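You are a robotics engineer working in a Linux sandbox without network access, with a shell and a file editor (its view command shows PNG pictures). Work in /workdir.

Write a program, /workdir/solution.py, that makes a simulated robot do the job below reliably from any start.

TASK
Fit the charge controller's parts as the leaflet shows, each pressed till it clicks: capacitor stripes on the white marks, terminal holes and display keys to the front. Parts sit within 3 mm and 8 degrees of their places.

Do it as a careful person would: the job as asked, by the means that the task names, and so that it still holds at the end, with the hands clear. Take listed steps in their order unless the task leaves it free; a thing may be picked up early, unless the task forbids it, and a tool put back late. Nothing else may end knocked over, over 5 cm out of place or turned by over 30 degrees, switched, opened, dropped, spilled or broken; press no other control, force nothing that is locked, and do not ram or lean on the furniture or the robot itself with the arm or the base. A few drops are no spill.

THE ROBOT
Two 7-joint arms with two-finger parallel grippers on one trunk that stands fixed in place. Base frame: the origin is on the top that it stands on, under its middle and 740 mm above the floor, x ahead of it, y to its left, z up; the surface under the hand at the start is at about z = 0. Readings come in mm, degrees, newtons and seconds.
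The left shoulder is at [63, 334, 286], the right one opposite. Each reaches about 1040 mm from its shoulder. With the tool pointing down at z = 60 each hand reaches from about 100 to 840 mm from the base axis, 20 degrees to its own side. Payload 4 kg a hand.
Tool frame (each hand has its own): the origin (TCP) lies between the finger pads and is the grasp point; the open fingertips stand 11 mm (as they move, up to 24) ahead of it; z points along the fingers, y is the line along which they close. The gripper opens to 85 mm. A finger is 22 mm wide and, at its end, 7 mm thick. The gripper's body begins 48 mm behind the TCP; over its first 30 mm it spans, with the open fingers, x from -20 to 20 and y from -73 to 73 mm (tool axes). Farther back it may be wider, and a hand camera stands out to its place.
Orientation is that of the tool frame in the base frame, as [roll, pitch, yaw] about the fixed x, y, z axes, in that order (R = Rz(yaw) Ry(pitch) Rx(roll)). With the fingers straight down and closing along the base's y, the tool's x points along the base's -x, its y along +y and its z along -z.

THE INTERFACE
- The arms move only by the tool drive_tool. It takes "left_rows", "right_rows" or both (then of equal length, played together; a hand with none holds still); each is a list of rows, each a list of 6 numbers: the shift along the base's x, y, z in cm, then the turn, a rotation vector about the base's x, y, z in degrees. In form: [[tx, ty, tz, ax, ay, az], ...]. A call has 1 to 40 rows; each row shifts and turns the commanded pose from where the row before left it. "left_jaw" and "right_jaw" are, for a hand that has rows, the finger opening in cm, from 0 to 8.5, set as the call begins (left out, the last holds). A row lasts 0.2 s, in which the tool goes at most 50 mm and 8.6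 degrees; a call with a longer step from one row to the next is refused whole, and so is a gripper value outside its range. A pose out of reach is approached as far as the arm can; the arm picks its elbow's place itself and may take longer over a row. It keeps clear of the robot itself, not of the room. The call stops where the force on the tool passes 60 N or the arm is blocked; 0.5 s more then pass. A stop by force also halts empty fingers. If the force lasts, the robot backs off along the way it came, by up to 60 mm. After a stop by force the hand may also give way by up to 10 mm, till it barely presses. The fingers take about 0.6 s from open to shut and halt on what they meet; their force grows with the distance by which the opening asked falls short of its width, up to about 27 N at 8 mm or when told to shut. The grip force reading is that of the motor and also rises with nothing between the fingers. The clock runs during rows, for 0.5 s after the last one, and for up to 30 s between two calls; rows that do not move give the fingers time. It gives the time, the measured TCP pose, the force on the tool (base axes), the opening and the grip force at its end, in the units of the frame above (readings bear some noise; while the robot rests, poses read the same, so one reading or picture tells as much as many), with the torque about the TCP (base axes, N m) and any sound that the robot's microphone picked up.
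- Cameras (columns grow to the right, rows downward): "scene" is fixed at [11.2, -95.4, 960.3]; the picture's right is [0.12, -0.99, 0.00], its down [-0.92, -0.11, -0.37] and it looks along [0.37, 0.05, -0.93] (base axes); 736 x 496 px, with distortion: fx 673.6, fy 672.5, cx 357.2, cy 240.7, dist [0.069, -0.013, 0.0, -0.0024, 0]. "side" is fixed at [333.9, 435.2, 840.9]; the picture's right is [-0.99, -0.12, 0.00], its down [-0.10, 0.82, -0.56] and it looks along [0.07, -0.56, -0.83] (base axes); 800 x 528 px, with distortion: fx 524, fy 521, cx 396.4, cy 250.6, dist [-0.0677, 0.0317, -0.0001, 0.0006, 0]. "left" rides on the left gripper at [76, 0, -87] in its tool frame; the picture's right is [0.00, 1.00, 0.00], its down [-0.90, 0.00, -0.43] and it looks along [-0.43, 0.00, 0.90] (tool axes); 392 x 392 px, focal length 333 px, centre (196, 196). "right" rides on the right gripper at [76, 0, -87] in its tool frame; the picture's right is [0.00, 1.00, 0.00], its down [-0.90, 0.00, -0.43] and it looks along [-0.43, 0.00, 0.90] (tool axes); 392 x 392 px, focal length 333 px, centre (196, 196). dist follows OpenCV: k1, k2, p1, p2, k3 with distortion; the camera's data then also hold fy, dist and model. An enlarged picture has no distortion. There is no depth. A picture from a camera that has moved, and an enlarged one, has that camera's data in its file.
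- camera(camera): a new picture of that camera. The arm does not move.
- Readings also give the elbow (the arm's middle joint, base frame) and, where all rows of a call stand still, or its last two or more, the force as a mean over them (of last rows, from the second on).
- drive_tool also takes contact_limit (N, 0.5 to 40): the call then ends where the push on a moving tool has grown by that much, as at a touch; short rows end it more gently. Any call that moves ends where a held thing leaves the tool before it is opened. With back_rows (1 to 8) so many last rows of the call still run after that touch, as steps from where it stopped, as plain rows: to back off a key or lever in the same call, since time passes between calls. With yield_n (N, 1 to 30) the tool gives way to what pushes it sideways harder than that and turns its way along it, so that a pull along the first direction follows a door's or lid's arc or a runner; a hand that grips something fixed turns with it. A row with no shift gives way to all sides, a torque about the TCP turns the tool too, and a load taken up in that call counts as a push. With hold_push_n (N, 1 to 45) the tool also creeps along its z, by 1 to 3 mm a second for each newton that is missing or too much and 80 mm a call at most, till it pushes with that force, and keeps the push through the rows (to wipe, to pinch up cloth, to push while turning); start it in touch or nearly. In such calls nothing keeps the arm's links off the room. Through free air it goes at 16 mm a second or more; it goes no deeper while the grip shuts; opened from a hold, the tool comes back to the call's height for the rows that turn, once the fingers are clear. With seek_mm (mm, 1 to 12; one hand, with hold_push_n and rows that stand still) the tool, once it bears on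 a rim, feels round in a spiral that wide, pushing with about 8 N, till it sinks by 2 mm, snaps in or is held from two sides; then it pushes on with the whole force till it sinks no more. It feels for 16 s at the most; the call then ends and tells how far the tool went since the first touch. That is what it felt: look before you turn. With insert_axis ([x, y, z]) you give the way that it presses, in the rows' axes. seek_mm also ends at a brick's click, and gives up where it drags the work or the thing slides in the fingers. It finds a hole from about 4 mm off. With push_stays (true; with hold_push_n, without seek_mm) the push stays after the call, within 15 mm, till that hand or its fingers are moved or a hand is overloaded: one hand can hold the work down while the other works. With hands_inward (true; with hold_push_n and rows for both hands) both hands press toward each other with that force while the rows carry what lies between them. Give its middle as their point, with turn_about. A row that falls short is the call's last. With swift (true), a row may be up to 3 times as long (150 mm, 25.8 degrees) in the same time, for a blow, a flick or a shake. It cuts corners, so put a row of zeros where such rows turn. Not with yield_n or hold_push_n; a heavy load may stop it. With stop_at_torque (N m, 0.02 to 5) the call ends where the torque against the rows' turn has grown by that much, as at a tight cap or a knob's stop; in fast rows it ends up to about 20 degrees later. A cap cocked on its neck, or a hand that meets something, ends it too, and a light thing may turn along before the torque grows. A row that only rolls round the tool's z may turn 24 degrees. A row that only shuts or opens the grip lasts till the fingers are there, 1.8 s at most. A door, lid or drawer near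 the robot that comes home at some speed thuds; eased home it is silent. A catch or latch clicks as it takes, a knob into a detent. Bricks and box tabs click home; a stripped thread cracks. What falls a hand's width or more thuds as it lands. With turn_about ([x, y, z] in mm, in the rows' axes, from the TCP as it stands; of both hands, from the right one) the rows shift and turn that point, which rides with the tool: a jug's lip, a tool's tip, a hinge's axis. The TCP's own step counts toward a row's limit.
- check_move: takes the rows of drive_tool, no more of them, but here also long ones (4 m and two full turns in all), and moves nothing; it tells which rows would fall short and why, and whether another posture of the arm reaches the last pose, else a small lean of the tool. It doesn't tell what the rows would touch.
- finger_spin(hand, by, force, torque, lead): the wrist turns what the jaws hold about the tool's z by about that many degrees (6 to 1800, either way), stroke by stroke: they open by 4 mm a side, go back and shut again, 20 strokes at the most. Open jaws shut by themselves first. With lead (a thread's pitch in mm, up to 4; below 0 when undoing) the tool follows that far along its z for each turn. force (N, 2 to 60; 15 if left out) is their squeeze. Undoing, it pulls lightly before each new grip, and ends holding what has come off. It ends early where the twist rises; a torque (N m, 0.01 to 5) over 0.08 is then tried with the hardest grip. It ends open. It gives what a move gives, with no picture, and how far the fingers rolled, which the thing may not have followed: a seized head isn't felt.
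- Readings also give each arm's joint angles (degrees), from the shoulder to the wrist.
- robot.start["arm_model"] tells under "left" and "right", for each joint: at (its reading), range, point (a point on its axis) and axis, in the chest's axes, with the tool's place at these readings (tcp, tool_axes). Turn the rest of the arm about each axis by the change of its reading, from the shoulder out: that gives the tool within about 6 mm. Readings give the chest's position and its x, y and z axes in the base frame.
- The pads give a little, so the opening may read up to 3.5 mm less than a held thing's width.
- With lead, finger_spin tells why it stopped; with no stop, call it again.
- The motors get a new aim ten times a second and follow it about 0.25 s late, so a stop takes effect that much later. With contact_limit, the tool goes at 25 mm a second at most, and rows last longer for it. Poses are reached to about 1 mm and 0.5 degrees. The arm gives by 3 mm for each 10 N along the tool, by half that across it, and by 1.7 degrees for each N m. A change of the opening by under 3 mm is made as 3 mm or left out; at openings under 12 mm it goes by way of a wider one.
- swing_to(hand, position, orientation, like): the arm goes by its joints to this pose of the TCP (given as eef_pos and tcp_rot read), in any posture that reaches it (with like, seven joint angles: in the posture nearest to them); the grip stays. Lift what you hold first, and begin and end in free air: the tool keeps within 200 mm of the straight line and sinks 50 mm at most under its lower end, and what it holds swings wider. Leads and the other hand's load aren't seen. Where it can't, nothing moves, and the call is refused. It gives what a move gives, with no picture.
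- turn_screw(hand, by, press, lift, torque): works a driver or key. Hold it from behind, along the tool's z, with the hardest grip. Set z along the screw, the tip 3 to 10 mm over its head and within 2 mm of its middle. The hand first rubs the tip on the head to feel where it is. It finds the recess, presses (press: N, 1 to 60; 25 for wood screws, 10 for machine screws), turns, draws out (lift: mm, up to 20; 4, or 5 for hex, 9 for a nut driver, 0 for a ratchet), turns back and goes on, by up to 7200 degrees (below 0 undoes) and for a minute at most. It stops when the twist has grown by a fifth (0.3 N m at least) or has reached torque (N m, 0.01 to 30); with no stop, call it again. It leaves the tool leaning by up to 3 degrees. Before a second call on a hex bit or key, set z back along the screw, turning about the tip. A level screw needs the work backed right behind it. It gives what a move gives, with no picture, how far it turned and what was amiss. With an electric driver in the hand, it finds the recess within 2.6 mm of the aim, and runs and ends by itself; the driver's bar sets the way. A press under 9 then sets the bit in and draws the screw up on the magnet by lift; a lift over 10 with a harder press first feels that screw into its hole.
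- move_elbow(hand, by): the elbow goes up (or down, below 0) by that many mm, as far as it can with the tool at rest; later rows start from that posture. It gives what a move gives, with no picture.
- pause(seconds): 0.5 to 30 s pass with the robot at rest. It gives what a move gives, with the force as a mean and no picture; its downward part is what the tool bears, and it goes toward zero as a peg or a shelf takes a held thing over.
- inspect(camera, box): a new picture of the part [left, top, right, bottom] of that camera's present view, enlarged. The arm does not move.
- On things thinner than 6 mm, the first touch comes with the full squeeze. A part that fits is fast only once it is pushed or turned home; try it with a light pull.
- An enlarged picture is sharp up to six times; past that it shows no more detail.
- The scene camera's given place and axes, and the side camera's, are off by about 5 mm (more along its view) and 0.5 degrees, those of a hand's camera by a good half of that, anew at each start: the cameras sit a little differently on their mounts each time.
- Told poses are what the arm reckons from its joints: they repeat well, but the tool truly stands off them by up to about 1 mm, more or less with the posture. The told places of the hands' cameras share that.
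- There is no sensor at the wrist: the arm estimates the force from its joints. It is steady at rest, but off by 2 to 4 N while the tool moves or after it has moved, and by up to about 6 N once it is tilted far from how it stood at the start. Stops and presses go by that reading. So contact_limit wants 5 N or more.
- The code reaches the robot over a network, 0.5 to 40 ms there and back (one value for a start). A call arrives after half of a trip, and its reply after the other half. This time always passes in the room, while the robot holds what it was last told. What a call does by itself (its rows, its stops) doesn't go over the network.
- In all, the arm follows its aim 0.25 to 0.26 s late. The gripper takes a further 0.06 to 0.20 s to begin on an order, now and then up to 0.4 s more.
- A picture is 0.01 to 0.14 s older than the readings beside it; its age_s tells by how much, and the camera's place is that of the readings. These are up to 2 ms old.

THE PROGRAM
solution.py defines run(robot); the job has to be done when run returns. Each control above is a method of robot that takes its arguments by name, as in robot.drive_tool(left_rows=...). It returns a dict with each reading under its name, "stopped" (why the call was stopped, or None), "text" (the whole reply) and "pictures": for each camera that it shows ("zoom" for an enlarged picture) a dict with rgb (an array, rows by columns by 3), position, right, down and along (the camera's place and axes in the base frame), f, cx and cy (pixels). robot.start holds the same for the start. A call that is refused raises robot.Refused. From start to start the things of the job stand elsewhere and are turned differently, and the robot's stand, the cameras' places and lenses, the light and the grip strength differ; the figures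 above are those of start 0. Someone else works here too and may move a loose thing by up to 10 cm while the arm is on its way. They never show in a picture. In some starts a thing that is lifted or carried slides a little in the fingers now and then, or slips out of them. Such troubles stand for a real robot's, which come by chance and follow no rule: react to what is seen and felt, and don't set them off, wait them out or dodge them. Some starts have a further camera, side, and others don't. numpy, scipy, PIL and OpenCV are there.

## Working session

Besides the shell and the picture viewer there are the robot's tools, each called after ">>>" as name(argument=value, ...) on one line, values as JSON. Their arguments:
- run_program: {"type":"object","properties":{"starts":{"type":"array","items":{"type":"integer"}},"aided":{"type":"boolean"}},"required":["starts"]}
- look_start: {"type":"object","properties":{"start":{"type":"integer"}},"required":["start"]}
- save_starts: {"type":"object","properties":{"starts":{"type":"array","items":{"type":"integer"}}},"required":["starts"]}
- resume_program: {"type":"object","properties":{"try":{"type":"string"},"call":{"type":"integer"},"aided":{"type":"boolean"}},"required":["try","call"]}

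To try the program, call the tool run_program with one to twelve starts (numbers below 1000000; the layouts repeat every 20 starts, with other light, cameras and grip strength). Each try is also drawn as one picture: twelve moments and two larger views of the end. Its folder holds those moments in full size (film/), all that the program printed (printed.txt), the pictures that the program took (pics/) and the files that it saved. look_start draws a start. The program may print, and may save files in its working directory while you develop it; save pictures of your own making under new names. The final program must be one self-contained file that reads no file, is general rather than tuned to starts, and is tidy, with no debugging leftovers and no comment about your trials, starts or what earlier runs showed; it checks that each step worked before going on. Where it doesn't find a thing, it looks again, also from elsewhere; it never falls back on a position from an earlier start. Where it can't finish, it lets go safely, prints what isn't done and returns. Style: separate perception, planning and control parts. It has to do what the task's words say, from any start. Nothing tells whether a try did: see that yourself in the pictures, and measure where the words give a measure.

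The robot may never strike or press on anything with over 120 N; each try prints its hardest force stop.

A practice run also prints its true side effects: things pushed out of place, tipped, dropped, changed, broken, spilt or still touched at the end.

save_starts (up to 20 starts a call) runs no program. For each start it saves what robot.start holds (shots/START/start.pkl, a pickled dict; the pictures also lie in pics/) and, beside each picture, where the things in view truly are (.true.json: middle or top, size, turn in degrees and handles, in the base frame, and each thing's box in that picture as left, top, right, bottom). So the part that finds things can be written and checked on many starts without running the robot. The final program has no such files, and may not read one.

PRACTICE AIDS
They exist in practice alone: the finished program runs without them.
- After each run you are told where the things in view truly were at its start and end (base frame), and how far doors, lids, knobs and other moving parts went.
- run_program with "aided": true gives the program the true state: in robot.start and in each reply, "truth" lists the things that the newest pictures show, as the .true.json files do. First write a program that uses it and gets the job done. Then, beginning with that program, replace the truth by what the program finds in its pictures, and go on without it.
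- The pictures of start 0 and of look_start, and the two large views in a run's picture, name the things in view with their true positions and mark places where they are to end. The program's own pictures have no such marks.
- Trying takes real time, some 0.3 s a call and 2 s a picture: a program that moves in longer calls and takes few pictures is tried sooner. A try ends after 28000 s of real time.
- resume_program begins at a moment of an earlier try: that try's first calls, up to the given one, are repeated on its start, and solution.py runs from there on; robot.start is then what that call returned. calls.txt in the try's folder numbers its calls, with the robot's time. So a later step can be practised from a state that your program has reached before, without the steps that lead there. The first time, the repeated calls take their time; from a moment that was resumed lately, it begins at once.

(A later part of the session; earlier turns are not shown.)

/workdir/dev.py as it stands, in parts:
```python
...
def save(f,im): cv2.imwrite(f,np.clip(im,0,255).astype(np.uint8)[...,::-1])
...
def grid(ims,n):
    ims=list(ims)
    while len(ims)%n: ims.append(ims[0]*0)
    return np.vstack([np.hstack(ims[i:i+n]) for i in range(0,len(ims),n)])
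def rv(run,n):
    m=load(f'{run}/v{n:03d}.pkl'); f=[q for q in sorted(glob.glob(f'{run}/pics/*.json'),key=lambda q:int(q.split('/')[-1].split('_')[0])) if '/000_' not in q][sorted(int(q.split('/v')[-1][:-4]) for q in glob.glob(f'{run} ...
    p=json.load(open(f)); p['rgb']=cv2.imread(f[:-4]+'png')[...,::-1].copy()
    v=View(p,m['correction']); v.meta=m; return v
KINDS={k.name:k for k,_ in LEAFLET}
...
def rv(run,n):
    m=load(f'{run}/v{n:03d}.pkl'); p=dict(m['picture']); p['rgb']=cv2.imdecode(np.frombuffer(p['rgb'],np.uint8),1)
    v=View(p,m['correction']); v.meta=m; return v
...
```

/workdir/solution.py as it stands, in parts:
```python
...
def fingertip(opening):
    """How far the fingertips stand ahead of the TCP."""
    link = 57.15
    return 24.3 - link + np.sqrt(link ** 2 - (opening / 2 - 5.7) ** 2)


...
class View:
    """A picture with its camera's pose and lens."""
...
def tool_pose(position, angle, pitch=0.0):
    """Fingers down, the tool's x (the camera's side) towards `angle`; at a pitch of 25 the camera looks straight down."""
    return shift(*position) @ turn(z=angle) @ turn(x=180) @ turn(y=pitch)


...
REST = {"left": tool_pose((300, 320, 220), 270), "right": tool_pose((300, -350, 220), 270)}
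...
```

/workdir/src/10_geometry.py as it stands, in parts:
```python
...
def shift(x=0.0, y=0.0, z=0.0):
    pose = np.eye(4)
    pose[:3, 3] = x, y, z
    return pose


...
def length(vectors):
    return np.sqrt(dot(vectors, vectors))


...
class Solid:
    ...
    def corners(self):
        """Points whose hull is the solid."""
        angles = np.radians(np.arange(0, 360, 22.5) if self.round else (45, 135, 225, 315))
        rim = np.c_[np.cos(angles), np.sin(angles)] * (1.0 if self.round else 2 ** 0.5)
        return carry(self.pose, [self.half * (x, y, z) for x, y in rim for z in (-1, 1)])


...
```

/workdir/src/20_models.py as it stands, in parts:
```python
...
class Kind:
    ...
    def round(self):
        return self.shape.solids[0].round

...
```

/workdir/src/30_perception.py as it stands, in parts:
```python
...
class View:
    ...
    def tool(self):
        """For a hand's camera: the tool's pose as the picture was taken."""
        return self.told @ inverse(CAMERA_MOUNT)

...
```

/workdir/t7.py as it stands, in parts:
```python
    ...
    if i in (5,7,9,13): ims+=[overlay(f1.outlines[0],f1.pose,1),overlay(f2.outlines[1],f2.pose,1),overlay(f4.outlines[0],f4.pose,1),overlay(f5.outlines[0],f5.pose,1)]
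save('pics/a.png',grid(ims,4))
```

>>> run_program(starts=[2,3,4,5,17], aided=true)

```text
start 2: the program ran to its end; ended at 645 s after 392 calls; force stops 0; side effects: none; picture: runs/013_start2/film.png
truly, at the start (base frame, mm): red fuse middle [348.0, -311.0, 15.0], turned -73.0 degrees; yellow fuse middle [337.0, 192.0, 15.0], turned -109.0 degrees; buzzer middle [334.0, -263.0, 15.0], turned -73.0 degrees; display module middle [415.0, -343.0, 14.0], turned -73.0 degrees; green terminal block middle [321.0, 145.0, 15.0], turned 71.0 degrees; grey terminal block middle [389.0, 174.0, 15.0], turned -109.0 degrees; blue terminal block middle [353.0, 239.0, 15.0], turned -109.0 degrees; menu knob middle [363.0, -359.0, 20.0], turned -73.0 degrees; relay middle [405.0, 222.0, 21.0], turned -109.0 degrees; relay middle [373.0, 127.0, 21.0], turned 71.0 degrees; ring choke middle [386.0, -247.0, 24.0], turned -73.0 degrees; heat sink middle [453.0, -279.0, 25.0], turned -73.0 degrees; heat sink middle [468.0, -327.0, 25.0], turned -73.0 degrees; capacitor middle [457.0, 204.0, 25.0], turned -109.0 degrees; capacitor middle [441.0, 157.0, 25.0], turned 71.0 degrees; capacitor middle [439.0, -231.0, 25.0], turned -73.0 degrees
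truly, at the end (base frame, mm): red fuse middle [295.0, -65.0, 43.0], turned 90.0 degrees; yellow fuse middle [295.0, -93.0, 43.0], turned -90.0 degrees; buzzer middle [295.0, -118.0, 33.0], turned 90.0 degrees; display module middle [337.0, -124.0, 40.0], turned -90.0 degrees; green terminal block middle [295.0, 21.0, 43.0], turned -90.0 degrees; grey terminal block middle [295.0, -6.0, 43.0], turned -90.0 degrees; blue terminal block middle [295.0, -33.0, 43.0], turned -90.0 degrees; menu knob middle [363.0, -359.0, 20.0], turned -73.0 degrees; relay middle [337.0, 13.0, 39.0], turned -90.0 degrees; relay middle [337.0, -29.0, 39.0], turned -90.0 degrees; ring choke middle [337.0, -71.0, 42.0], turned 90.0 degrees; heat sink middle [377.0, -85.0, 43.0], turned 90.0 degrees; heat sink middle [377.0, -127.0, 43.0], turned 90.0 degrees; capacitor middle [377.0, 19.0, 43.0], turned -90.0 degrees; capacitor middle [377.0, -12.0, 43.0], turned -90.0 degrees; capacitor middle [377.0, -43.0, 43.0], turned -90.0 degrees
202 ['===== menu knob'] TROUBLE not in its place
208 ['===== menu knob'] TROUBLE not in its place
214 ['===== menu knob'] TROUBLE not in its place
clicked 15 rim 6 calls 392

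start 3: the program ran to its end; ended at 666 s after 413 calls; force stops 0; side effects: none; picture: runs/013_start3/film.png
truly, at the start (base frame, mm): red fuse middle [373.0, -288.0, 15.0], turned -88.0 degrees; yellow fuse middle [289.0, 224.0, 15.0], turned -99.0 degrees; buzzer middle [371.0, -239.0, 15.0], turned -88.0 degrees; display module middle [430.0, -336.0, 14.0], turned -88.0 degrees; green terminal block middle [282.0, 174.0, 15.0], turned 81.0 degrees; grey terminal block middle [343.0, 216.0, 15.0], turned -99.0 degrees; blue terminal block middle [297.0, 273.0, 15.0], turned -99.0 degrees; menu knob middle [375.0, -338.0, 20.0], turned -88.0 degrees; relay middle [351.0, 265.0, 21.0], turned -99.0 degrees; relay middle [336.0, 166.0, 21.0], turned 81.0 degrees; ring choke middle [426.0, -237.0, 24.0], turned -88.0 degrees; heat sink middle [483.0, -284.0, 25.0], turned -88.0 degrees; heat sink middle [485.0, -334.0, 25.0], turned -88.0 degrees; capacitor middle [405.0, 257.0, 25.0], turned -99.0 degrees; capacitor middle [398.0, 207.0, 25.0], turned 81.0 degrees; capacitor middle [481.0, -234.0, 25.0], turned -88.0 degrees
truly, at the end (base frame, mm): red fuse middle [295.0, -65.0, 43.0], turned -90.0 degrees; yellow fuse middle [295.0, -94.0, 43.0], turned -90.0 degrees; buzzer middle [295.0, -118.0, 33.0], turned -90.0 degrees; display module middle [337.0, -123.0, 40.0], turned -90.0 degrees; green terminal block middle [295.0, 21.0, 43.0], turned -90.0 degrees; grey terminal block middle [295.0, -6.0, 43.0], turned -90.0 degrees; blue terminal block middle [295.0, -33.0, 43.0], turned -90.0 degrees; menu knob middle [295.0, -142.0, 48.0], turned 90.0 degrees; relay middle [337.0, 13.0, 39.0], turned -90.0 degrees; relay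 middle [337.0, -29.0, 39.0], turned -90.0 degrees; ring choke middle [337.0, -71.0, 42.0], turned -90.0 degrees; heat sink middle [377.0, -85.0, 43.0], turned -90.0 degrees; heat sink middle [377.0, -127.0, 43.0], turned 90.0 degrees; capacitor middle [377.0, 19.0, 43.0], turned -90.0 degrees; capacitor middle [377.0, -12.0, 43.0], turned -90.0 degrees; capacitor middle [377.0, -43.0, 43.0], turned -90.0 degrees
clicked 16 rim 12 calls 413

start 4: the program ran to its end; ended at 713 s after 434 calls; force stops 0; side effects: none; picture: runs/013_start4/film.png
truly, at the start (base frame, mm): red fuse middle [278.0, -289.0, 15.0], turned -121.0 degrees; yellow fuse middle [336.0, 197.0, 15.0], turned -75.0 degrees; buzzer middle [303.0, -246.0, 15.0], turned -121.0 degrees; display module middle [299.0, -360.0, 14.0], turned -121.0 degrees; green terminal block middle [349.0, 149.0, 15.0], turned 105.0 degrees; grey terminal block middle [389.0, 211.0, 15.0], turned -75.0 degrees; blue terminal block middle [323.0, 245.0, 15.0], turned -75.0 degrees; menu knob middle [252.0, -332.0, 20.0], turned -121.0 degrees; relay middle [377.0, 259.0, 21.0], turned -75.0 degrees; relay middle [402.0, 163.0, 21.0], turned 105.0 degrees; ring choke middle [351.0, -274.0, 24.0], turned -121.0 degrees; heat sink middle [372.0, -345.0, 25.0], turned -121.0 degrees; heat sink middle [347.0, -388.0, 25.0], turned -121.0 degrees; capacitor middle [430.0, 273.0, 25.0], turned -75.0 degrees; capacitor middle [442.0, 225.0, 25.0], turned 105.0 degrees; capacitor middle [398.0, -302.0, 25.0], turned -121.0 degrees
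truly, at the end (base frame, mm): red fuse middle [295.0, -65.0, 43.0], turned -90.0 degrees; yellow fuse middle [295.0, -94.0, 43.0], turned -90.0 degrees; buzzer middle [295.0, -118.0, 33.0], turned -90.0 degrees; display module middle [351.0, -124.0, 39.0], turned -90.0 degrees; green terminal block middle [295.0, 21.0, 43.0], turned -90.0 degrees; grey terminal block middle [295.0, -6.0, 43.0], turned -90.0 degrees; blue terminal block middle [295.0, -33.0, 43.0], turned -90.0 degrees; menu knob middle [295.0, -142.0, 48.0], turned -90.0 degrees; relay middle [337.0, 13.0, 39.0], turned -90.0 degrees; relay middle [337.0, -29.0, 39.0], turned -90.0 degrees; ring choke middle [337.0, -71.0, 42.0], turned -90.0 degrees; heat sink middle [377.0, -85.0, 43.0], turned -90.0 degrees; heat sink middle [377.0, -127.0, 43.0], turned -90.0 degrees; capacitor middle [377.0, 19.0, 43.0], turned -90.0 degrees; capacitor middle [377.0, -12.0, 43.0], turned -90.0 degrees; capacitor middle [377.0, -43.0, 43.0], turned -90.0 degrees
152 ['===== display module'] TROUBLE dropped [ 339.77 -124.05   79.51]
clicked 15 rim 12 calls 434

start 5: the program crashed; ended at 410 s after 216 calls; force stops 0; side effects: cc knob is still touched; picture: runs/013_start5/film.png
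truly, at the start (base frame, mm): red fuse middle [241.0, -295.0, 15.0], turned -89.0 degrees; yellow fuse middle [261.0, 199.0, 15.0], turned -91.0 degrees; buzzer middle [240.0, -245.0, 15.0], turned -89.0 degrees; display module middle [296.0, -344.0, 14.0], turned -89.0 degrees; green terminal block middle [260.0, 149.0, 15.0], turned 89.0 degrees; grey terminal block middle [316.0, 198.0, 15.0], turned -91.0 degrees; blue terminal block middle [262.0, 249.0, 15.0], turned -91.0 degrees; menu knob middle [241.0, -345.0, 20.0], turned -89.0 degrees; relay middle [317.0, 248.0, 21.0], turned -91.0 degrees; relay middle [315.0, 148.0, 21.0], turned 89.0 degrees; ring choke middle [295.0, -244.0, 24.0], turned -89.0 degrees; heat sink middle [351.0, -293.0, 25.0], turned -89.0 degrees; heat sink middle [351.0, -343.0, 25.0], turned -89.0 degrees; capacitor middle [372.0, 247.0, 25.0], turned -91.0 degrees; capacitor middle [371.0, 197.0, 25.0], turned 89.0 degrees; capacitor middle [350.0, -243.0, 25.0], turned -89.0 degrees
truly, at the end (base frame, mm): red fuse middle [295.0, -65.0, 43.0], turned 90.0 degrees; yellow fuse middle [295.0, -94.0, 43.0], turned -90.0 degrees; buzzer middle [295.0, -118.0, 33.0], turned -90.0 degrees; display module middle [337.0, -124.0, 40.0], turned -90.0 degrees; green terminal block middle [295.0, 21.0, 43.0], turned -90.0 degrees; grey terminal block middle [295.0, -6.0, 43.0], turned -90.0 degrees; blue terminal block middle [295.0, -33.0, 43.0], turned -90.0 degrees; menu knob middle [242.0, -344.0, 131.0], turned -89.0 degrees; relay middle [318.0, 248.0, 21.0], turned -91.0 degrees; relay middle [315.0, 148.0, 21.0], turned 89.0 degrees; ring choke middle [295.0, -244.0, 24.0], turned -89.0 degrees; heat sink middle [351.0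, -293.0, 25.0], turned -89.0 degrees; heat sink middle [351.0, -343.0, 25.0], turned -89.0 degrees; capacitor middle [373.0, 246.0, 25.0], turned -91.0 degrees; capacitor middle [371.0, 196.0, 25.0], turned 89.0 degrees; capacitor middle [350.0, -243.0, 25.0], turned -89.0 degrees
in call
           ~~~~~~~~~~~~^^
Refused: it found no way there; nothing moved

During handling of the above exception, another exception occurred:

Traceback (most recent call last):
  File "solution.py", line 1300, in fit_all
    self.insert(arm, part, self.pick(arm, part, plan.grasp), plan.goal)
    ~~~~~~~~~~~^^^^^^^^^^^^^^^^^^^^^^^^^^^^^^^^^^^^^^^^^^^^^^^^^^^^^^^^
  File "solution.py", line 1244, in insert
    arm.travel(tool, tool)
    ~~~~~~~~~~^^^^^^^^^^^^
  File "solution.py", line 1131, in travel
    raise Setback(f"no way there: {refusal}")
<run_path>.Setback: no way there: it found no way there; nothing moved

During handling of the above exception, another exception occurred:

Traceback (most recent call last):
  File "solution.py", line 1128, in travel
    self.take(self.robot.swing_to(hand=self.side, position=(above[:3, 3] - self.bias).tolist(),
              ~~~~~~~~~~~~~~~~~~~^^^^^^^^^^^^^^^^^^^^^^^^^^^^^^^^^^^^^^^^^^^^^^^^^^^^^^^^^^^^^^
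  File "solution.py", line 1335, in g
    r=f(**o); CALLS[0]+=1
Refused: it found no way there; nothing moved

During handling of the above exception, another exception occurred:

Traceback (most recent call last):
  File "solution.py", line 1368, in run
    _run(Spy(robot))
    ~~~~^^^^^^^^^^^^
  File "solution.py", line 1317, in run
    job.fit_all()
    ~~~~~~~~~~~^^
  File "solution.py", line 1309, in fit_all
    self.sight_tray(self.use(part.tray.side), part.tray)
    ~~~~~~~~~~~~~~~^^^^^^^^^^^^^^^^^^^^^^^^^^^^^^^^^^^^^
  File "solution.py", line 1196, in sight_tray
    arm.travel(looking_at(middle, 340, 270, 20))
    ~~~~~~~~~~^^^^^^^^^^^^^^^^^^^^^^^^^^^^^^^^^^
  File "solution.py", line 1131, in travel
    raise Setback(f"no way there: {refusal}")
<run_path>.Setback: no way there: it found no way there; nothing moved

start 17: the program ran to its end; ended at 693 s after 422 calls; force stops 0; side effects: none; picture: runs/013_start17/film.png
truly, at the start (base frame, mm): red fuse middle [213.0, -333.0, 15.0], turned -63.0 degrees; yellow fuse middle [364.0, 172.0, 15.0], turned -89.0 degrees; buzzer middle [190.0, -288.0, 15.0], turned -63.0 degrees; display module middle [285.0, -352.0, 14.0], turned -63.0 degrees; green terminal block middle [365.0, 122.0, 15.0], turned 91.0 degrees; grey terminal block middle [419.0, 173.0, 15.0], turned -89.0 degrees; blue terminal block middle [362.0, 222.0, 15.0], turned -89.0 degrees; menu knob middle [236.0, -377.0, 20.0], turned -63.0 degrees; relay middle [417.0, 223.0, 21.0], turned -89.0 degrees; relay middle [420.0, 123.0, 21.0], turned 91.0 degrees; ring choke middle [239.0, -263.0, 24.0], turned -63.0 degrees; heat sink middle [311.0, -282.0, 25.0], turned -63.0 degrees; heat sink middle [334.0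, -326.0, 25.0], turned -63.0 degrees; capacitor middle [472.0, 224.0, 25.0], turned -89.0 degrees; capacitor middle [474.0, 174.0, 25.0], turned 91.0 degrees; capacitor middle [288.0, -238.0, 25.0], turned -63.0 degrees
truly, at the end (base frame, mm): red fuse middle [295.0, -65.0, 43.0], turned 90.0 degrees; yellow fuse middle [295.0, -94.0, 43.0], turned -90.0 degrees; buzzer middle [295.0, -119.0, 33.0], turned -90.0 degrees; display module middle [337.0, -123.0, 40.0], turned -90.0 degrees; green terminal block middle [295.0, 20.0, 43.0], turned -90.0 degrees; grey terminal block middle [295.0, -6.0, 43.0], turned -90.0 degrees; blue terminal block middle [295.0, -33.0, 43.0], turned -91.0 degrees; menu knob middle [295.0, -142.0, 48.0], turned 89.0 degrees; relay middle [337.0, 12.0, 39.0], turned -90.0 degrees; relay middle [337.0, -30.0, 39.0], turned -90.0 degrees; ring choke middle [337.0, -71.0, 42.0], turned -90.0 degrees; heat sink middle [377.0, -85.0, 43.0], turned 90.0 degrees; heat sink middle [377.0, -127.0, 43.0], turned 90.0 degrees; capacitor middle [377.0, 18.0, 43.0], turned -90.0 degrees; capacitor middle [377.0, -13.0, 43.0], turned -90.0 degrees; capacitor middle [377.0, -43.0, 43.0], turned -90.0 degrees
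clicked 16 rim 9 calls 422
```

```bash
cd /workdir && cat > sm.py <<'EOF'
import sys,re
for run in sys.argv[1:]:
    print('##',run); cur=None; n=0
    for l in open(run+'/log.txt'):
        l=l.strip()
        m=re.match(r'#(\d+)',l)
        if m: n=m.group(1); continue
        w=l.split()
        if not w: continue
        v=[float(x) for x in re.findall(r'-?\d+\.\d*',l)]
        if w[0]=='=====':
            if cur: print(cur)
            cur=f'{n:>3} {w[1][:5]:5}'; continue
        if cur is None: continue
        if w[0]=='above': cur+=f' ab{v[-1]:.2f}'+(f'({v[0]:.0f},{v[1]:.0f})' if max(abs(v[0]),abs(v[1]))>2.5 else '')
        elif w[0]=='at': cur+=f' at{v[-1]:.2f}'
        elif w[0]=='hand': cur+=f' H{n}({v[0]:.1f},{v[1]:.1f},{v[2]:.1f}|{v[3]:.0f},{v[4]:.0f}){v[-1]:.2f}' if max(map(abs,v[:6]))>.7 else ''
        elif w[0]=='touch': cur+=f' T({v[0]:.1f},{v[1]:.1f},{v[2]:.1f})'
        elif w[0] in('rim','seek'): cur+=f' {w[0][0]}{v[0]:.1f}'
        elif w[0]=='push': cur+=f' {w[1]}:{v[0]:.1f}'+('!' if w[-1]=='True' else '')
        elif w[0]=='seated': cur+=f' S{v[2]:.1f}/{v[-1]:.2f}'
        elif w[0]=='TROUBLE': cur+=' '+l[:40]
    print(cur)
EOF
python3 sm.py runs/013_start{2,3,4}
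```

```text
## runs/013_start2
 26 red   ab1.00 at0.99 T(0.7,0.1,5.4) r4.7 T(0.4,0.2,5.7) r4.4 s2.6 14:-0.9! S-0.0/0.99
 54 yello ab1.00 at0.92 T(1.1,0.2,5.6) r4.8 T(0.7,0.3,5.3) r4.6 s2.4 14:-0.9! S0.4/1.00
 83 buzze ab0.92 at0.86 T(0.3,-0.2,1.8) 14:1.6 18:0.5! S-0.3/0.86
105 displ ab0.91 at0.90 T(-0.4,-0.2,5.8) r4.4 T(-0.1,0.1,5.9) r4.4 s2.8 14:2.5 18:-0.1! S-0.0/0.89
134 green ab0.98 at0.87 T(-0.4,-0.1,1.1) 14:0.9 18:0.1! S0.5/0.74
156 grey  ab0.88 at0.93 T(0.2,0.1,1.4) 14:1.2 18:-0.1! S0.4/0.92
177 blue  ab0.93 at0.95 T(0.4,0.3,2.5) 14:2.1 18:1.3! S0.5/0.86
198 menu  ab0.50(8,1) TROUBLE not in its place ab0.44(7,1) TROUBLE not in its place ab0.47(8,1) TROUBLE not in its place
217 relay ab0.94 at0.88 H232(-0.1,0.0,-0.3|-0,1)0.76 T(-0.1,-0.1,1.8) 14:1.3 18:0.4! S0.8/0.88
239 relay ab0.94 at0.92 H253(0.2,-0.0,0.3|-0,1)0.98 T(-0.6,-0.2,1.0) 14:0.7 18:0.6 22:-0.2! S0.7/0.87
261 ring  ab0.95 at0.91 T(-0.2,0.1,1.6) 14:1.3 18:0.4! S-0.1/0.89
283 heat  ab0.98 at0.95 T(-0.2,-0.4,1.5) 14:1.2 18:0.3! S-0.1/0.96
304 heat  ab0.98 at0.98 T(-0.1,-0.4,1.5) 14:1.2 18:0.2! S-0.3/0.98
325 capac ab0.92 at0.80 T(0.2,0.6,0.9) 14:0.7 18:-0.2! S-0.5/0.73
347 capac ab0.85 at0.86 T(-0.8,-0.0,0.8) 14:0.4 18:-0.7! S-0.4/0.69
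368 capac ab0.92 at0.93 T(-0.1,-0.1,0.9) 14:0.6 18:-0.3! S-0.3/0.77
## runs/013_start3
 26 red   ab1.00 at0.97 T(0.1,-0.2,4.8) r3.7 T(-0.1,-0.1,5.0) r3.8 s3.1 T(-0.4,-0.1,4.5) r3.3 s1.6 14:0.9 18:-2.0! S-0.3/1.00
 62 yello ab0.94 at0.95 T(1.2,0.1,5.8) r4.7 H83(-0.4,-0.3,2.5|0,17)0.89 T(0.6,0.1,6.0) r4.8 s3.7 T(0.6,0.4,5.5) r4.6 s2.8 14:-0.7! S-0.7/1.00
 98 buzze ab0.96 at0.93 H113(0.1,0.1,-0.3|0,1)0.90 T(0.0,0.4,0.8) 14:-0.7! S-0.4/0.91
119 displ ab0.84 at0.92 T(-0.6,0.1,5.3) r3.8 T(-0.5,-0.0,5.7) r3.8 s2.8 14:0.1! S-0.3/0.91
147 green ab0.88 at0.83 T(0.0,-0.1,1.5) 14:1.0 18:-0.0! S0.6/0.80
169 grey  ab0.78 at0.96 T(0.4,0.6,1.8) 14:0.5! S0.5/0.95
189 blue  ab1.00 at0.94 H203(0.9,-0.1,0.9|-0,1)0.71 T(-0.7,0.2,0.5) 14:-0.6! S0.8/0.86
209 menu  ab0.55 at0.90 T(0.6,-0.6,8.3) r8.2 T(0.3,0.0,1.5) 14:1.2 18:0.2! S-1.2/0.71
237 relay ab0.87 at0.86 H252(0.1,-0.1,0.1|0,1)0.87 T(0.6,-0.2,3.3) r0.8 14:0.7 18:-0.2! S1.5/0.86
260 relay ab0.86 at0.90 H274(-0.9,-0.1,0.9|0,5)0.96 T(0.7,0.3,0.9) 14:0.6 18:-0.2! S1.2/0.85
281 ring  ab0.95 at0.94 T(-0.2,0.1,-0.1) 14:-0.3 18:-1.0! S-1.6/0.95
303 heat  ab0.98 at0.98 H317(0.3,0.1,0.9|0,-0)0.96 T(-0.7,-0.1,0.4) 14:0.2 18:-1.0! S-0.0/0.89
324 heat  ab0.98 at0.99 H338(0.8,0.0,0.1|0,-0)0.94 T(-0.8,-0.3,5.0) r0.7 14:0.7 18:-0.5! S0.1/0.98
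346 capac ab0.88 at0.79 T(-0.2,0.1,0.3) 14:-0.0 18:-1.2! S-0.3/0.70
368 capac ab0.76 at0.86 T(0.1,0.1,1.1) 14:-0.3! S-0.1/0.66
388 capac ab0.88 at0.94 T(-0.2,-0.8,2.8) r0.4 14:0.3 18:-1.0! S-0.1/0.79
## runs/013_start4
 26 red   ab0.94 at0.92 T(-0.5,0.4,5.2) r4.6 T(0.1,0.5,5.4) r4.1 s2.6 14:2.1 18:-0.9! S-0.3/1.00
 55 yello ab0.95 at0.94 T(1.1,-0.1,6.0) r5.1 T(0.8,0.1,6.3) r4.9 s3.0 H83(0.2,0.3,3.6|-0,19)0.71 T(0.6,0.1,5.9) r4.6 s3.5 H90(-0.3,0.2,2.7|-1,18)0.65 T(0.7,0.2,5.8) r4.7 s2.6 14:-0.3! S-0.7/1.00
 98 buzze ab0.94 at0.90 T(0.3,0.2,0.9) 14:0.6 18:-0.4! S-0.6/0.93
120 displ ab0.94 at0.93 H134(-0.0,-0.1,-1.7|1,0)0.90 T(-0.5,-0.4,7.2) r6.4 H140(-0.0,-0.0,-1.6|1,0)0.91 T(-0.1,0.0,6.7) r6.0 s4.8 H147(-0.1,-0.3,-1.5|-1,-0)0.89 T(-0.7,0.2,7.1) r6.0 s12.5 TROUBLE dropped [ 339.77 -124.05   79.51
160 green ab0.97 at0.94 T(0.4,-0.2,1.6) 14:1.1 18:0.1! S-0.1/0.74
181 grey  ab0.94 at0.92 T(0.2,0.2,1.8) 14:1.5 18:1.4 22:0.5! S0.1/0.93
203 blue  ab0.98 at0.90 T(0.2,0.3,2.1) 14:0.9! S0.9/0.87
223 menu  ab0.78 at0.78 T(0.1,0.1,1.4) 14:1.1 18:0.3! S1.2/0.80
245 relay ab0.88 at0.93 H260(0.1,-0.1,0.2|0,1)0.83 T(-0.2,0.1,1.0) 14:0.7 18:0.6 22:-0.4! S0.8/0.85
268 relay ab0.90 at0.92 H282(0.2,-0.1,-1.8|0,5)0.81 T(0.8,-0.1,6.5) r6.3 H288(0.2,-0.1,-2.0|0,5)0.83 T(-0.7,0.2,3.3) r3.0 s2.0 S1.0/0.88
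295 ring  ab0.96 at0.93 T(0.4,-0.2,0.6) 14:0.3 18:-0.7! S-0.7/0.71
317 heat  ab0.99 at0.97 T(0.2,0.4,1.1) 14:0.8 18:-0.2! S0.2/0.96
338 heat  ab0.99 at0.97 T(-0.5,0.3,1.2) 14:0.9 18:0.8 22:-0.1! S0.4/0.76
360 capac ab0.90 at0.82 T(0.2,0.3,1.3) 14:1.1 18:1.0 22:0.1! S-0.3/0.75
383 capac ab0.77 at0.88 H397(0.2,-0.1,-0.2|0,-1)0.70 T(-0.2,0.3,0.8) 14:0.6 18:-0.5! S-0.6/0.65
404 capac ab0.91 at0.92 T(-0.3,0.2,3.0) r3.0 T(0.3,-0.3,0.1) 14:-0.2 18:-1.1! S-0.5/0.78
```

```bash
cd /workdir && awk '/^===== yellow/,/^===== buzzer/' runs/013_start4/log.txt | sed -n 14,34p | cut -c1-170; awk '/^===== display/,/^===== green/' runs/013_start4/log.txt | sed -n 14,80p | grep -v -E "^board|CUR|aim-cam" | cut -c1-330; tail -12 runs/013_start5/log.txt | cut -c1-220
cat > t10.py <<'EOF'
from dev import *
import re
def pairs(run):
    out=[];tag=None
    for l in open(run+'/log.txt'):
        if l.startswith('====='): kind=KINDS[l[6:].strip()]
        if l.startswith(('REF','CUR')): tag=l[:3]; continue
        m=re.match(r'\s+#(\d+) inspect',l)
        if m and tag:
            if tag=='REF': out.append([kind,int(m.group(1))])
            else: out[-1].append(int(m.group(1)))
            tag=None
    return out
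if __name__=='__main__':
  for run in sys.argv[1:]:
    print(run)
    for kind,ref,*cur in pairs(run):
        s=''
        for n in [ref]+cur:
            v=rv(run,n); P=v.tool@v.meta['held']; c=P@shift(*(kind.shape.corners.min(0)+kind.shape.corners.max(0))/2)
            t=min((t for t in v.meta['truth'] if t['name']==kind.name),key=lambda t:length(np.array(t['centre'])-c[:3,3]),default=None) if isinstance(v.meta['truth'],list) else v.meta['truth']
            if t: s+=f" {n}:{np.round(P[:3,:3].T@(np.array(t['centre'])-c[:3,3]),1)} t{t['tilt']}"
        print(kind.name[:8],s)
EOF
python3 t10.py runs/013_start4
```

```text
   #65 138.7 l [335.8, 197.4, 51.7] [-179.5, -0.1, -75.2] F[-0.1, 1.0, -0.5] op 5.3/38.1 E249.1   
   #66 139.7 l [335.5, 197.3, 115.2] [-179.5, -0.1, -75.2] F[0.4, 0.2, -1.4] op 5.3/38.4 E280.1   
   #67 141.9 l [293.8, -94.3, 115.4] [179.8, 0.0, -89.6] F[0.3, 1.6, 0.7] op 5.3/37.9 E122.1 SWING to [294.3 -93.4 115.5] like [61. 36. -0. 94.  0. 50. 28.] got [59. 36. 
   #68 142.8 l [294.8, -92.2, 81.4] [-179.6, 0.4, -90.1] F[-1.3, -0.7, 0.7] op 5.3/38.6 E106.0   
   #69 camera left aim-cam [-0.1   0.08  0.23  0.08 -0.04  0.06] bias [ 0.87 -0.46 -0.45]
board [-1.09  0.78  0.59 -0.    0.   -0.08] 0.96
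CUR
   #70 inspect left aim-cam [ 0.1   0.07 -0.    0.01  0.    0.01] bias [ 0.88 -0.48 -0.4 ]
hand [-0.33  0.03 -0.04 -0.   -0.13  0.01] 0.87
   #71 144.0 l [294.9, -92.2, 75.2] [179.7, 0.0, -90.0] F[-0.8, -0.5, 0.6] op 5.3/38.3 E105.0   
   #72 145.5 l [295.0, -93.3, 73.0] [179.7, 0.0, -90.0] F[0.2, 0.3, 1.8] op 5.3/38.6 E103.0 {'contact_limit': 6} stopped in row 5 (left hand): the force on the tool chang
touch [ 1.1  -0.12  5.98 -0.25 -0.16 -0.11]
   #73 146.8 l [294.8, -93.4, 72.1] [179.9, 0.1, -89.6] F[-2.0, 1.0, 10.4] op 5.3/37.9 E102.1 {'hold_push_n': 10}  
rim 5.08
   #74 147.9 l [295.2, -91.0, 77.2] [179.8, 0.3, -90.1] F[-0.1, -0.2, -0.9] op 5.3/38.5 E105.8   
   #75 camera left aim-cam [ 0.15 -0.13 -0.22 -0.02 -0.05  0.06] bias [ 0.91 -0.48 -0.35]
board [ 0.13 -0.37 -0.12 -0.    0.    0.  ] 0.96
CUR
   #76 inspect left aim-cam [0. 0. 0. 0. 0. 0.] bias [ 0.88 -0.44 -0.41]
hand [-0.36  0.02 -0.04 -0.   -0.13  0.01] 0.75
   #77 149.0 l [294.8, -92.9, 75.5] [179.8, 0.3, -90.1] F[-0.2, 0.7, 0.7] op 5.3/38.6 E104.0   
   #130 253.5 r [299.9, -360.7, 116.2] [-180.0, 5.0, -30.7] F[-0.8, 0.2, -1.4] op 40.0/40.4 E-351.9   
   #131 256.1 r [338.1, -123.0, 116.1] [180.0, 5.1, 0.1] F[-1.3, 0.1, 1.1] op 40.0/40.5 E-238.9 SWING to [ 338.1 -123.4  116.3] like [ 35.  25.  -0. 117.  -4.  43. -31.] got [ 34.  24.  -0. 117.  -4.  43. -31.] E[207.1, -238.9, 670.1]  
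   #132 257.0 r [337.9, -124.4, 81.1] [180.0, 5.1, 0.0] F[-1.7, -0.5, 0.1] op 40.0/40.6 E-224.0   
hand [-0.04 -0.07 -1.67  0.73  0.09  0.09] 0.90
   #135 258.8 r [338.1, -122.8, 74.3] [180.0, 5.2, 0.0] F[-3.2, 0.6, 0.7] op 40.0/40.3 E-219.9   
   #136 260.0 r [337.7, -123.0, 73.0] [179.9, 4.9, 0.3] F[-2.3, 0.4, 4.1] op 40.0/41.0 E-219.1 {'contact_limit': 6} stopped in row 4 (right hand): the force on the tool changed by as much as was asked; the commanded pose now l 
touch [-0.48 -0.37  7.19  0.17 -0.09  0.14]
   #137 261.3 r [338.1, -122.6, 72.2] [180.0, 4.9, 0.4] F[-3.5, -0.2, 9.5] op 40.0/40.6 E-219.0 {'hold_push_n': 10}  
rim 6.39
   #138 262.4 r [337.7, -124.2, 77.4] [180.0, 4.9, 0.3] F[-1.4, 0.5, 0.5] op 40.0/40.4 E-221.9   
hand [-0.03 -0.03 -1.64  0.81  0.11  0.08] 0.91
   #141 264.3 r [338.5, -123.1, 74.3] [-179.9, 5.5, -0.1] F[-2.1, 1.2, 0.9] op 40.0/41.0 E-220.9   
   #142 265.8 r [338.1, -123.5, 72.5] [180.0, 5.0, -0.2] F[-2.1, 0.6, 3.0] op 40.0/40.4 E-219.9 {'contact_limit': 6} stopped in row 5 (right hand): the force on the tool changed by as much as was asked; the commanded pose now l 
touch [-0.13  0.01  6.7   0.07  0.01 -0.35]
   #143 267.1 r [338.1, -123.3, 71.8] [180.0, 5.0, -0.1] F[-3.1, -0.2, 8.9] op 40.0/40.3 E-218.9 {'hold_push_n': 10}  
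rim 6.00
   #144 274.3 r [338.6, -122.8, 70.6] [179.0, 5.1, -0.3] F[-2.3, -1.4, 0.9] op 40.0/39.6 E-213.9 {'hold_push_n': 12, 'seek_mm': 3} stopped in row 4 (right hand): it sank and bears again, or is held from two sides; the commanded pose is now t {'the right tool went since the first touch': [0.2, 1.0, -1.3]}
seek 4.81
   #145 275.6 r [338.5, -123.6, 80.6] [-179.9, 4.8, 0.3] F[-1.7, 0.9, 0.0] op 40.0/40.1 E-224.0   
hand [-0.05 -0.26 -1.5  -0.68 -0.08 -0.02] 0.89
   #148 277.5 r [338.7, -123.3, 74.6] [-179.8, 5.1, -0.2] F[-0.1, 0.9, -0.1] op 40.0/40.0 E-222.0   
   #149 278.8 r [338.5, -122.9, 72.8] [-179.9, 5.2, -0.1] F[0.4, 1.5, 2.9] op 40.0/40.0 E-219.9 {'contact_limit': 6} stopped in row 4 (right hand): the force on the tool changed by as much as was asked; the commanded pose now l 
touch [-0.73  0.18  7.08 -0.13  0.11 -0.24]
   #150 280.1 r [338.3, -123.1, 71.7] [-179.7, 4.9, 0.3] F[1.6, 1.8, 9.2] op 40.0/40.2 E-219.9 {'hold_push_n': 10}  
rim 5.97
   #151 291.4 r [345.5, -130.7, 78.2] [179.4, 5.9, 0.4] F[-1.4, -0.4, 4.2] op 0.0/32.0 E-224.1 {'hold_push_n': 12, 'seek_mm': 3} stopped in row 4 (right hand): it sank and bears again, or is held from two sides; the commanded pose is now t {'the right tool went since the first touch': [7.2, -7.7, 6.5]}
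seek 12.50
   #152 292.7 r [339.3, -123.3, 80.7] [180.0, 5.0, 0.1] F[-0.2, -0.1, 1.0] op 0.0/32.1 E-223.0   
TROUBLE dropped [ 339.77 -124.05   79.51]
   #153 294.4 r [339.5, -123.3, 80.6] [180.0, 5.0, 0.1] F[-0.1, 0.0, 1.0] op 84.9/0.0 E-223.0 {'right_jaw': 8.5}  
   #154 295.1 r [339.4, -123.5, 116.2] [-179.9, 4.8, 0.1] F[-0.8, -0.7, -0.3] op 84.9/0.0 E-239.0   
   #155 301.7 r [339.0, -93.5, 205.3] [180.0, -24.8, -90.1] F[-2.1, -0.1, -1.1] op 84.9/0.0 E-174.2 SWING to [339.3 -93.5 205.2] like [  53.   29.   -0.   94.   15.   78. -149.] got [  54.   28.    2.   95.   14.   77. -148.] E[179.9, -174.2, 658.1]  
   #157 313.8 r [338.9, -119.0, 207.7] [-179.9, -14.9, 89.8] F[-0.9, -0.4, 0.8] op 84.9/0.1 E-309.1 SWING to [ 339.3 -119.7  207.4] like [ 26.   9.  -0. 120. -19.  46.  77.] got [ 24.   8.  -1. 120. -18.  47.  77.] E[119.1, -309.1, 702.0]  
   #159 322.6 r [299.6, -349.4, 221.0] [-179.8, 0.0, -90.0] F[0.4, 0.0, 0.2] op 84.9/0.1 E-334.0 SWING to [ 299.6 -349.3  221.2] like [ -3.  -3.  -0. 127.   0.  56. -87.] got [ -5.  -3.   0. 127.  -0.  56. -85.] E[38.1, -334.0, 705.9]  
   #160 camera scene
===== green terminal block
   #206 403.4 r [245.5, -345.1, 76.3] [-179.9, -15.4, 166.0] F[2.1, -0.7, -1.0] op 28.8/0.0 E-449.0   
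   #207 405.6 r [245.5, -345.2, 42.3] [180.0, -14.9, 166.0] F[2.0, -1.9, 0.2] op 28.8/0.0 E-450.8 {'contact_limit': 8}  
   #208 inspect right aim-cam [-0.19 -0.02 -0.13 -0.08  0.06 -0.01] bias [-0.46 -0.69 -1.38]
at [-0.02  0.04 -0.13  0.   -0.    0.04] 0.70 0.78
   #209 407.0 r [245.5, -345.2, 42.3] [180.0, -14.9, 166.0] F[2.0, -1.9, 0.3] op 16.8/29.9 E-450.8 {'right_jaw': 0.0}  
REF
   #210 inspect right aim-cam [-0.13 -0.01 -0.08 -0.08  0.08 -0.01] bias [-0.51 -0.67 -1.4 ]
   #211 408.4 r [245.3, -345.3, 54.9] [-179.9, -14.9, 166.0] F[2.7, -1.1, -0.8] op 16.8/30.1 E-452.1   
   #212 409.3 r [244.6, -345.1, 116.4] [-179.9, -14.8, 166.0] F[0.9, 0.7, -0.6] op 16.8/29.9 E-432.1   
   #213 410.1 r [246.2, -345.6, 152.9] [180.0, -14.9, 166.0] F[3.7, 0.5, -2.7] op 16.8/29.0 E-410.2   
TROUBLE no way there: it found no way there; nothing moved
   #214 camera scene
runs/013_start4
red fuse  34:[-0.5 -0.6  0.9] t2 40:[-0.6 -0.7  1. ] t2 46:[-0.6 -0.2  0.7] t2
yellow f  64:[-0.7 -0.1 -0.2] t2 70:[ 0.  -0.9 -0.8] t1 76:[-0.7 -0.9 -0.3] t1 83:[-0.6 -0.6  0.2] t1 90:[-0.9 -0.5 -0.1] t0
buzzer  107:[-0.3 -0.8  1.3] t0 113:[-0.4  0.3  0.9] t0
display   128:[-0.3 -0.7  1.7] t1 134:[-1.  -0.1 -1.1] t0 140:[-0.9  0.1 -1.3] t0 147:[-0.5 -0.6 -0.6] t1
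green te  168:[ 0.5  0.9 -0. ] t2 174:[-0.3 -0.8 -0.3] t2
grey ter  189:[-0.  -0.  -0.6] t0 195:[-0.2 -0.4 -0.2] t0
blue ter  211:[ 0.  -0.6 -1.2] t0 217:[-0.4 -1.1 -0.8] t0
menu kno  232:[-0.4 -0.3  1.5] t0 238:[-0.8  0.1  1.2] t0
relay  254:[ 0.5 -0.3  0.8] t0 260:[ 0.5 -0.4  0.7] t0
relay  276:[1.2 0.5 1. ] t0 282:[ 1.1 -0.5 -2.2] t0 288:[ 0.7 -1.  -2.8] t1
ring cho  304:[-1.2 -0.1  1.1] t0 310:[-1.3  0.2  1.5] t0
heat sin  325:[-1.4 -0.2  1.1] t0 331:[-0.8 -0.4  1.2] t1
heat sin  346:[-0.4 -0.8  0.7] t0 352:[-0.8 -0.2  1.2] t0
capacito  369:[ 0.1 -0.7  0.2] t0 375:[-0.5 -0.5  0. ] t0
capacito  391:[0.7 0.4 0.7] t1 397:[ 1.  -1.1  0.8] t1
capacito  413:[-0.6 -0.6  1.8] t0 419:[-1.3 -0.   1.8] t0 425:[-1.9  0.4  2.1] t0
```

```bash
cd /workdir && cat > t12.py <<'EOF'
from dev import *
import re
for run in ('runs/011_start1','runs/011_start17'):
    E=[];first=True;T=[]
    for l in open(run+'/log.txt'):
        if l.startswith('====='): first=True
        m=re.match(r'\s+#(\d+) camera (left|right) aim-cam \[(.*)\] bias \[(.*)\]',l)
        if m:
            v=rv(run,int(m.group(1))); a=np.array(m.group(3).split(),float); b=np.array(m.group(4).split(),float)
            e=-v.tool[:3,:3]@a[:3]-(b if first else 0)
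            if v.tool[2,3]<110: E.append([first,m.group(2)=='left',*e,*(-v.tool[:3,:3]@a[3:])])
            first=False
    E=np.array(E)
    for f in (1,0):
      for s in (1,0):
        X=E[(E[:,0]==f)&(E[:,1]==s),2:]
        if len(X): print(run,'first' if f else 'again','left' if s else 'right',len(X),X.mean(0),X.std(0))
EOF
python3 t12.py
cat > t13.py <<'EOF'
from dev import *
ims=[]
for run,ns in (('runs/013_start4',(128,134,276,282,34,40)),('runs/013_start2',(202,))):
  for n in ns:
    v=rv(run,n); im=cv2.resize(np.clip(v.rgb*1.3,0,255).astype(np.uint8),(330,330)); cv2.putText(im,str(n),(5,20),0,.7,(255,255,0),2); ims.append(im)
v=rv('runs/013_start4',156); ims.append(cv2.resize(v.rgb.astype(np.uint8),(330,330)))
save('pics/a.png',grid(ims,4))
EOF
python3 t13.py
```

```text
runs/011_start1 first left 8 [-0.24  0.07 -0.01 -0.01 -0.04  0.01] [0.33 0.38 0.21 0.04 0.08 0.12]
runs/011_start1 first right 8 [-0.13 -0.03  0.09 -0.08 -0.06  0.  ] [0.16 0.31 0.15 0.06 0.04 0.1 ]
runs/011_start1 again left 9 [ 0.01 -0.14 -0.05 -0.07 -0.03 -0.03] [0.23 0.37 0.19 0.05 0.03 0.07]
runs/011_start1 again right 4 [ 0.16  0.04 -0.08 -0.06  0.03  0.01] [0.28 0.24 0.27 0.02 0.03 0.03]
runs/011_start17 first left 8 [-0.15  0.1   0.12  0.08 -0.08  0.01] [0.27 0.29 0.12 0.14 0.08 0.1 ]
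runs/011_start17 first right 7 [ 0.02 -0.19 -0.01  0.09 -0.03  0.09] [0.49 0.22 0.35 0.18 0.08 0.13]
runs/011_start17 again left 7 [-0.02 -0.12 -0.03  0.12 -0.01  0.07] [0.27 0.19 0.15 0.02 0.02 0.03]
runs/011_start17 again right 2 [ 0.37 -0.17 -1.23 -0.1   0.11  0.15] [0.01 0.12 1.42 0.18 0.13 0.07]
```

View /workdir/pics/a.png

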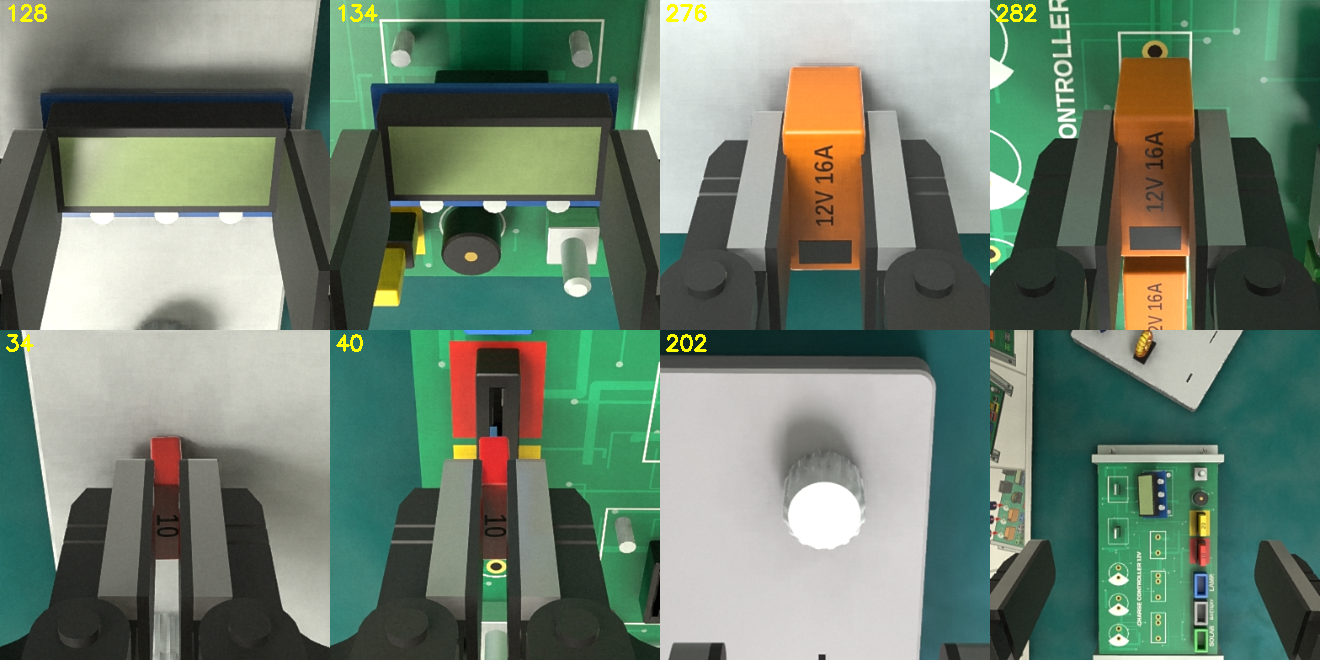

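```bash
cd /workdir && cat > exp3.py <<'EOF'

def run(robot):
    np.set_printoptions(precision=1,suppress=True)
    st=robot.start
    print({k:st[k] for k in ('right_joint angles','right_elbow','right_eef_pos')})
    def sw(hand,pose,like=None):
        o=dict(hand=hand,position=pose[:3,3].tolist(),orientation=Rotation.from_matrix(pose[:3,:3]).as_euler('xyz',degrees=True).tolist())
        if like is not None: o['like']=list(like)
        try: r=robot.swing_to(**o); print('ok',r[hand+'_joint angles'],r[hand+'_eef_pos']); return True
        except robot.Refused as e: print('refused',e); return False
    here=tool_pose(st['right_eef_pos'],166,15)
    goal=tool_pose((295,-142,153),345,15)
    print(robot.check_move(right_rows=[[0,0,0.5,0,0,0]])['text'][:200])
    print('tiny'); sw('right',shift(z=5)@here,st['right_joint angles'])
    print('nolike'); 
    for i in range(5):
        if sw('right',goal): break
        r=robot.drive_tool(right_rows=[[1,0,0,0,0,0]]*2); print(r['right_joint angles'],r['right_elbow'])
    sw('right',REST['right'])
    for op in (0,2,4):
        sw('left',tool_pose((420,60,60),270))
        r=robot.drive_tool(left_rows=[[0,0,-.5,0,0,0]]*6+[[0]*6]*3,left_jaw=op)
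        r=robot.drive_tool(left_rows=[[0,0,-.05,0,0,0]]*40,contact_limit=5)
        p=robot.camera(camera='left')['pictures']['left']
        print(op,r['left_eef_pos'],View(p).tool[:3,3],r['left_force'],r['left_opening'],fingertip(op*10))
        robot.drive_tool(left_rows=[[0,0,1,0,0,0]]*4)
EOF
cp solution.py keep_013.py; cat src/*.py exp3.py > solution.py; grep -n "" runs/013_start5/calls.txt | sed -n 211,216p
```

```text
211:211 408.4 s drive_tool
212:212 409.3 s drive_tool
213:213 410.1 s drive_tool
214:214 410.1 s camera
```

>>> resume_program(try="013_start5", call=213)

```text
start 5: the program ran to its end; ended at 448 s after 19 calls; force stops 1, the hardest at 60 N; side effects: cc knob is still touched; picture: runs/014_start5/film.png
truly, at the start (base frame, mm): red fuse middle [241.0, -295.0, 15.0], turned -89.0 degrees; yellow fuse middle [261.0, 199.0, 15.0], turned -91.0 degrees; buzzer middle [240.0, -245.0, 15.0], turned -89.0 degrees; display module middle [296.0, -344.0, 14.0], turned -89.0 degrees; green terminal block middle [260.0, 149.0, 15.0], turned 89.0 degrees; grey terminal block middle [316.0, 198.0, 15.0], turned -91.0 degrees; blue terminal block middle [262.0, 249.0, 15.0], turned -91.0 degrees; menu knob middle [241.0, -345.0, 20.0], turned -89.0 degrees; relay middle [317.0, 248.0, 21.0], turned -91.0 degrees; relay middle [315.0, 148.0, 21.0], turned 89.0 degrees; ring choke middle [295.0, -244.0, 24.0], turned -89.0 degrees; heat sink middle [351.0, -293.0, 25.0], turned -89.0 degrees; heat sink middle [351.0, -343.0, 25.0], turned -89.0 degrees; capacitor middle [372.0, 247.0, 25.0], turned -91.0 degrees; capacitor middle [371.0, 197.0, 25.0], turned 89.0 degrees; capacitor middle [350.0, -243.0, 25.0], turned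 -89.0 degrees
truly, at the end (base frame, mm): red fuse middle [295.0, -65.0, 43.0], turned 90.0 degrees; yellow fuse middle [295.0, -94.0, 43.0], turned -90.0 degrees; buzzer middle [295.0, -118.0, 33.0], turned -90.0 degrees; display module middle [337.0, -124.0, 40.0], turned -90.0 degrees; green terminal block middle [295.0, 21.0, 43.0], turned -90.0 degrees; grey terminal block middle [295.0, -6.0, 43.0], turned -90.0 degrees; blue terminal block middle [295.0, -33.0, 43.0], turned -90.0 degrees; menu knob middle [300.0, -348.0, 197.0], turned 15.0 degrees; relay middle [318.0, 248.0, 21.0], turned -91.0 degrees; relay middle [315.0, 148.0, 21.0], turned 89.0 degrees; ring choke middle [295.0, -244.0, 24.0], turned -89.0 degrees; heat sink middle [351.0, -293.0, 25.0], turned -89.0 degrees; heat sink middle [351.0, -343.0, 25.0], turned -89.0 degrees; capacitor middle [373.0, 246.0, 25.0], turned -91.0 degrees; capacitor middle [371.0, 196.0, 25.0], turned 89.0 degrees; capacitor middle [350.0, -243.0, 25.0], turned -89.0 degrees
{'right_joint angles': [-46.1, 15.0, -45.2, 131.1, 9.0, 53.3, 160.2], 'right_elbow': [127.0, -409.8, 693.0], 'right_eef_pos': [246.1, -345.7, 152.8]}
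every row is in reach
tiny
ok [-46.5, 14.2, -45.5, 130.5, 8.3, 54.4, 160.9] [246.5, -345.4, 157.7]
nolike
ok [-72.0, -24.5, -103.4, 131.4, -22.0, 34.3, -32.3] [295.5, -142.5, 152.9]
ok [-105.2, -25.0, -72.5, 125.4, -26.6, 65.1, -43.7] [299.7, -350.4, 219.9]
ok [34.5, 38.0, -3.4, 104.4, 3.5, 37.6, 50.4] [420.2, 59.5, 59.4]
0 [420.0, 60.1, 24.2] [420.3  58.6  23.5] [2.5, 0.3, 1.9] 0.0 24.015037589014227
ok [34.2, 38.0, -3.7, 104.5, 3.8, 37.6, 49.6] [419.6, 59.7, 59.5]
2 [419.3, 61.0, 25.8] [419.5  59.1  25.4] [2.7, 1.0, 0.6] 20.0 24.138003123464507
ok [33.9, 38.1, -4.2, 104.1, 4.3, 38.2, 49.3] [420.4, 59.8, 60.4]
4 [420.3, 60.0, 26.6] [420.5  58.2  26.1] [2.4, 1.4, 1.1] 40.8 22.482020566756823
```

```bash
cd /workdir && tail -22 runs/014_start5/calls.txt; cat runs/014_start5/printed.txt | wc; ls runs/014_start5 runs/014_start5/film
```

```text
211 408.4 s drive_tool
212 409.3 s drive_tool
213 410.1 s drive_tool
214 410.1 s check_move
215 410.9 s swing_to
216 421.3 s swing_to
217 423.6 s swing_to
218 426.2 s swing_to
219 428.6 s drive_tool
220 432.4 s drive_tool
221 432.4 s camera
222 433.8 s drive_tool
223 434.5 s swing_to
224 436.9 s drive_tool
225 439.4 s drive_tool
226 439.4 s camera
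227 440.8 s drive_tool
228 441.5 s swing_to
229 443.9 s drive_tool
230 446.8 s drive_tool
231 446.8 s camera
232 448.1 s drive_tool
     13     126     851
runs/014_start5:
calls.txt
film
film.png
pics
printed.txt
solution.py

runs/014_start5/film:
00_0s.png
01_25s.png
02_54s.png
03_93s.png
04_121s.png
05_159s.png
06_182s.png
07_230s.png
08_278s.png
09_329s.png
10_401s.png
11_448s.png
```

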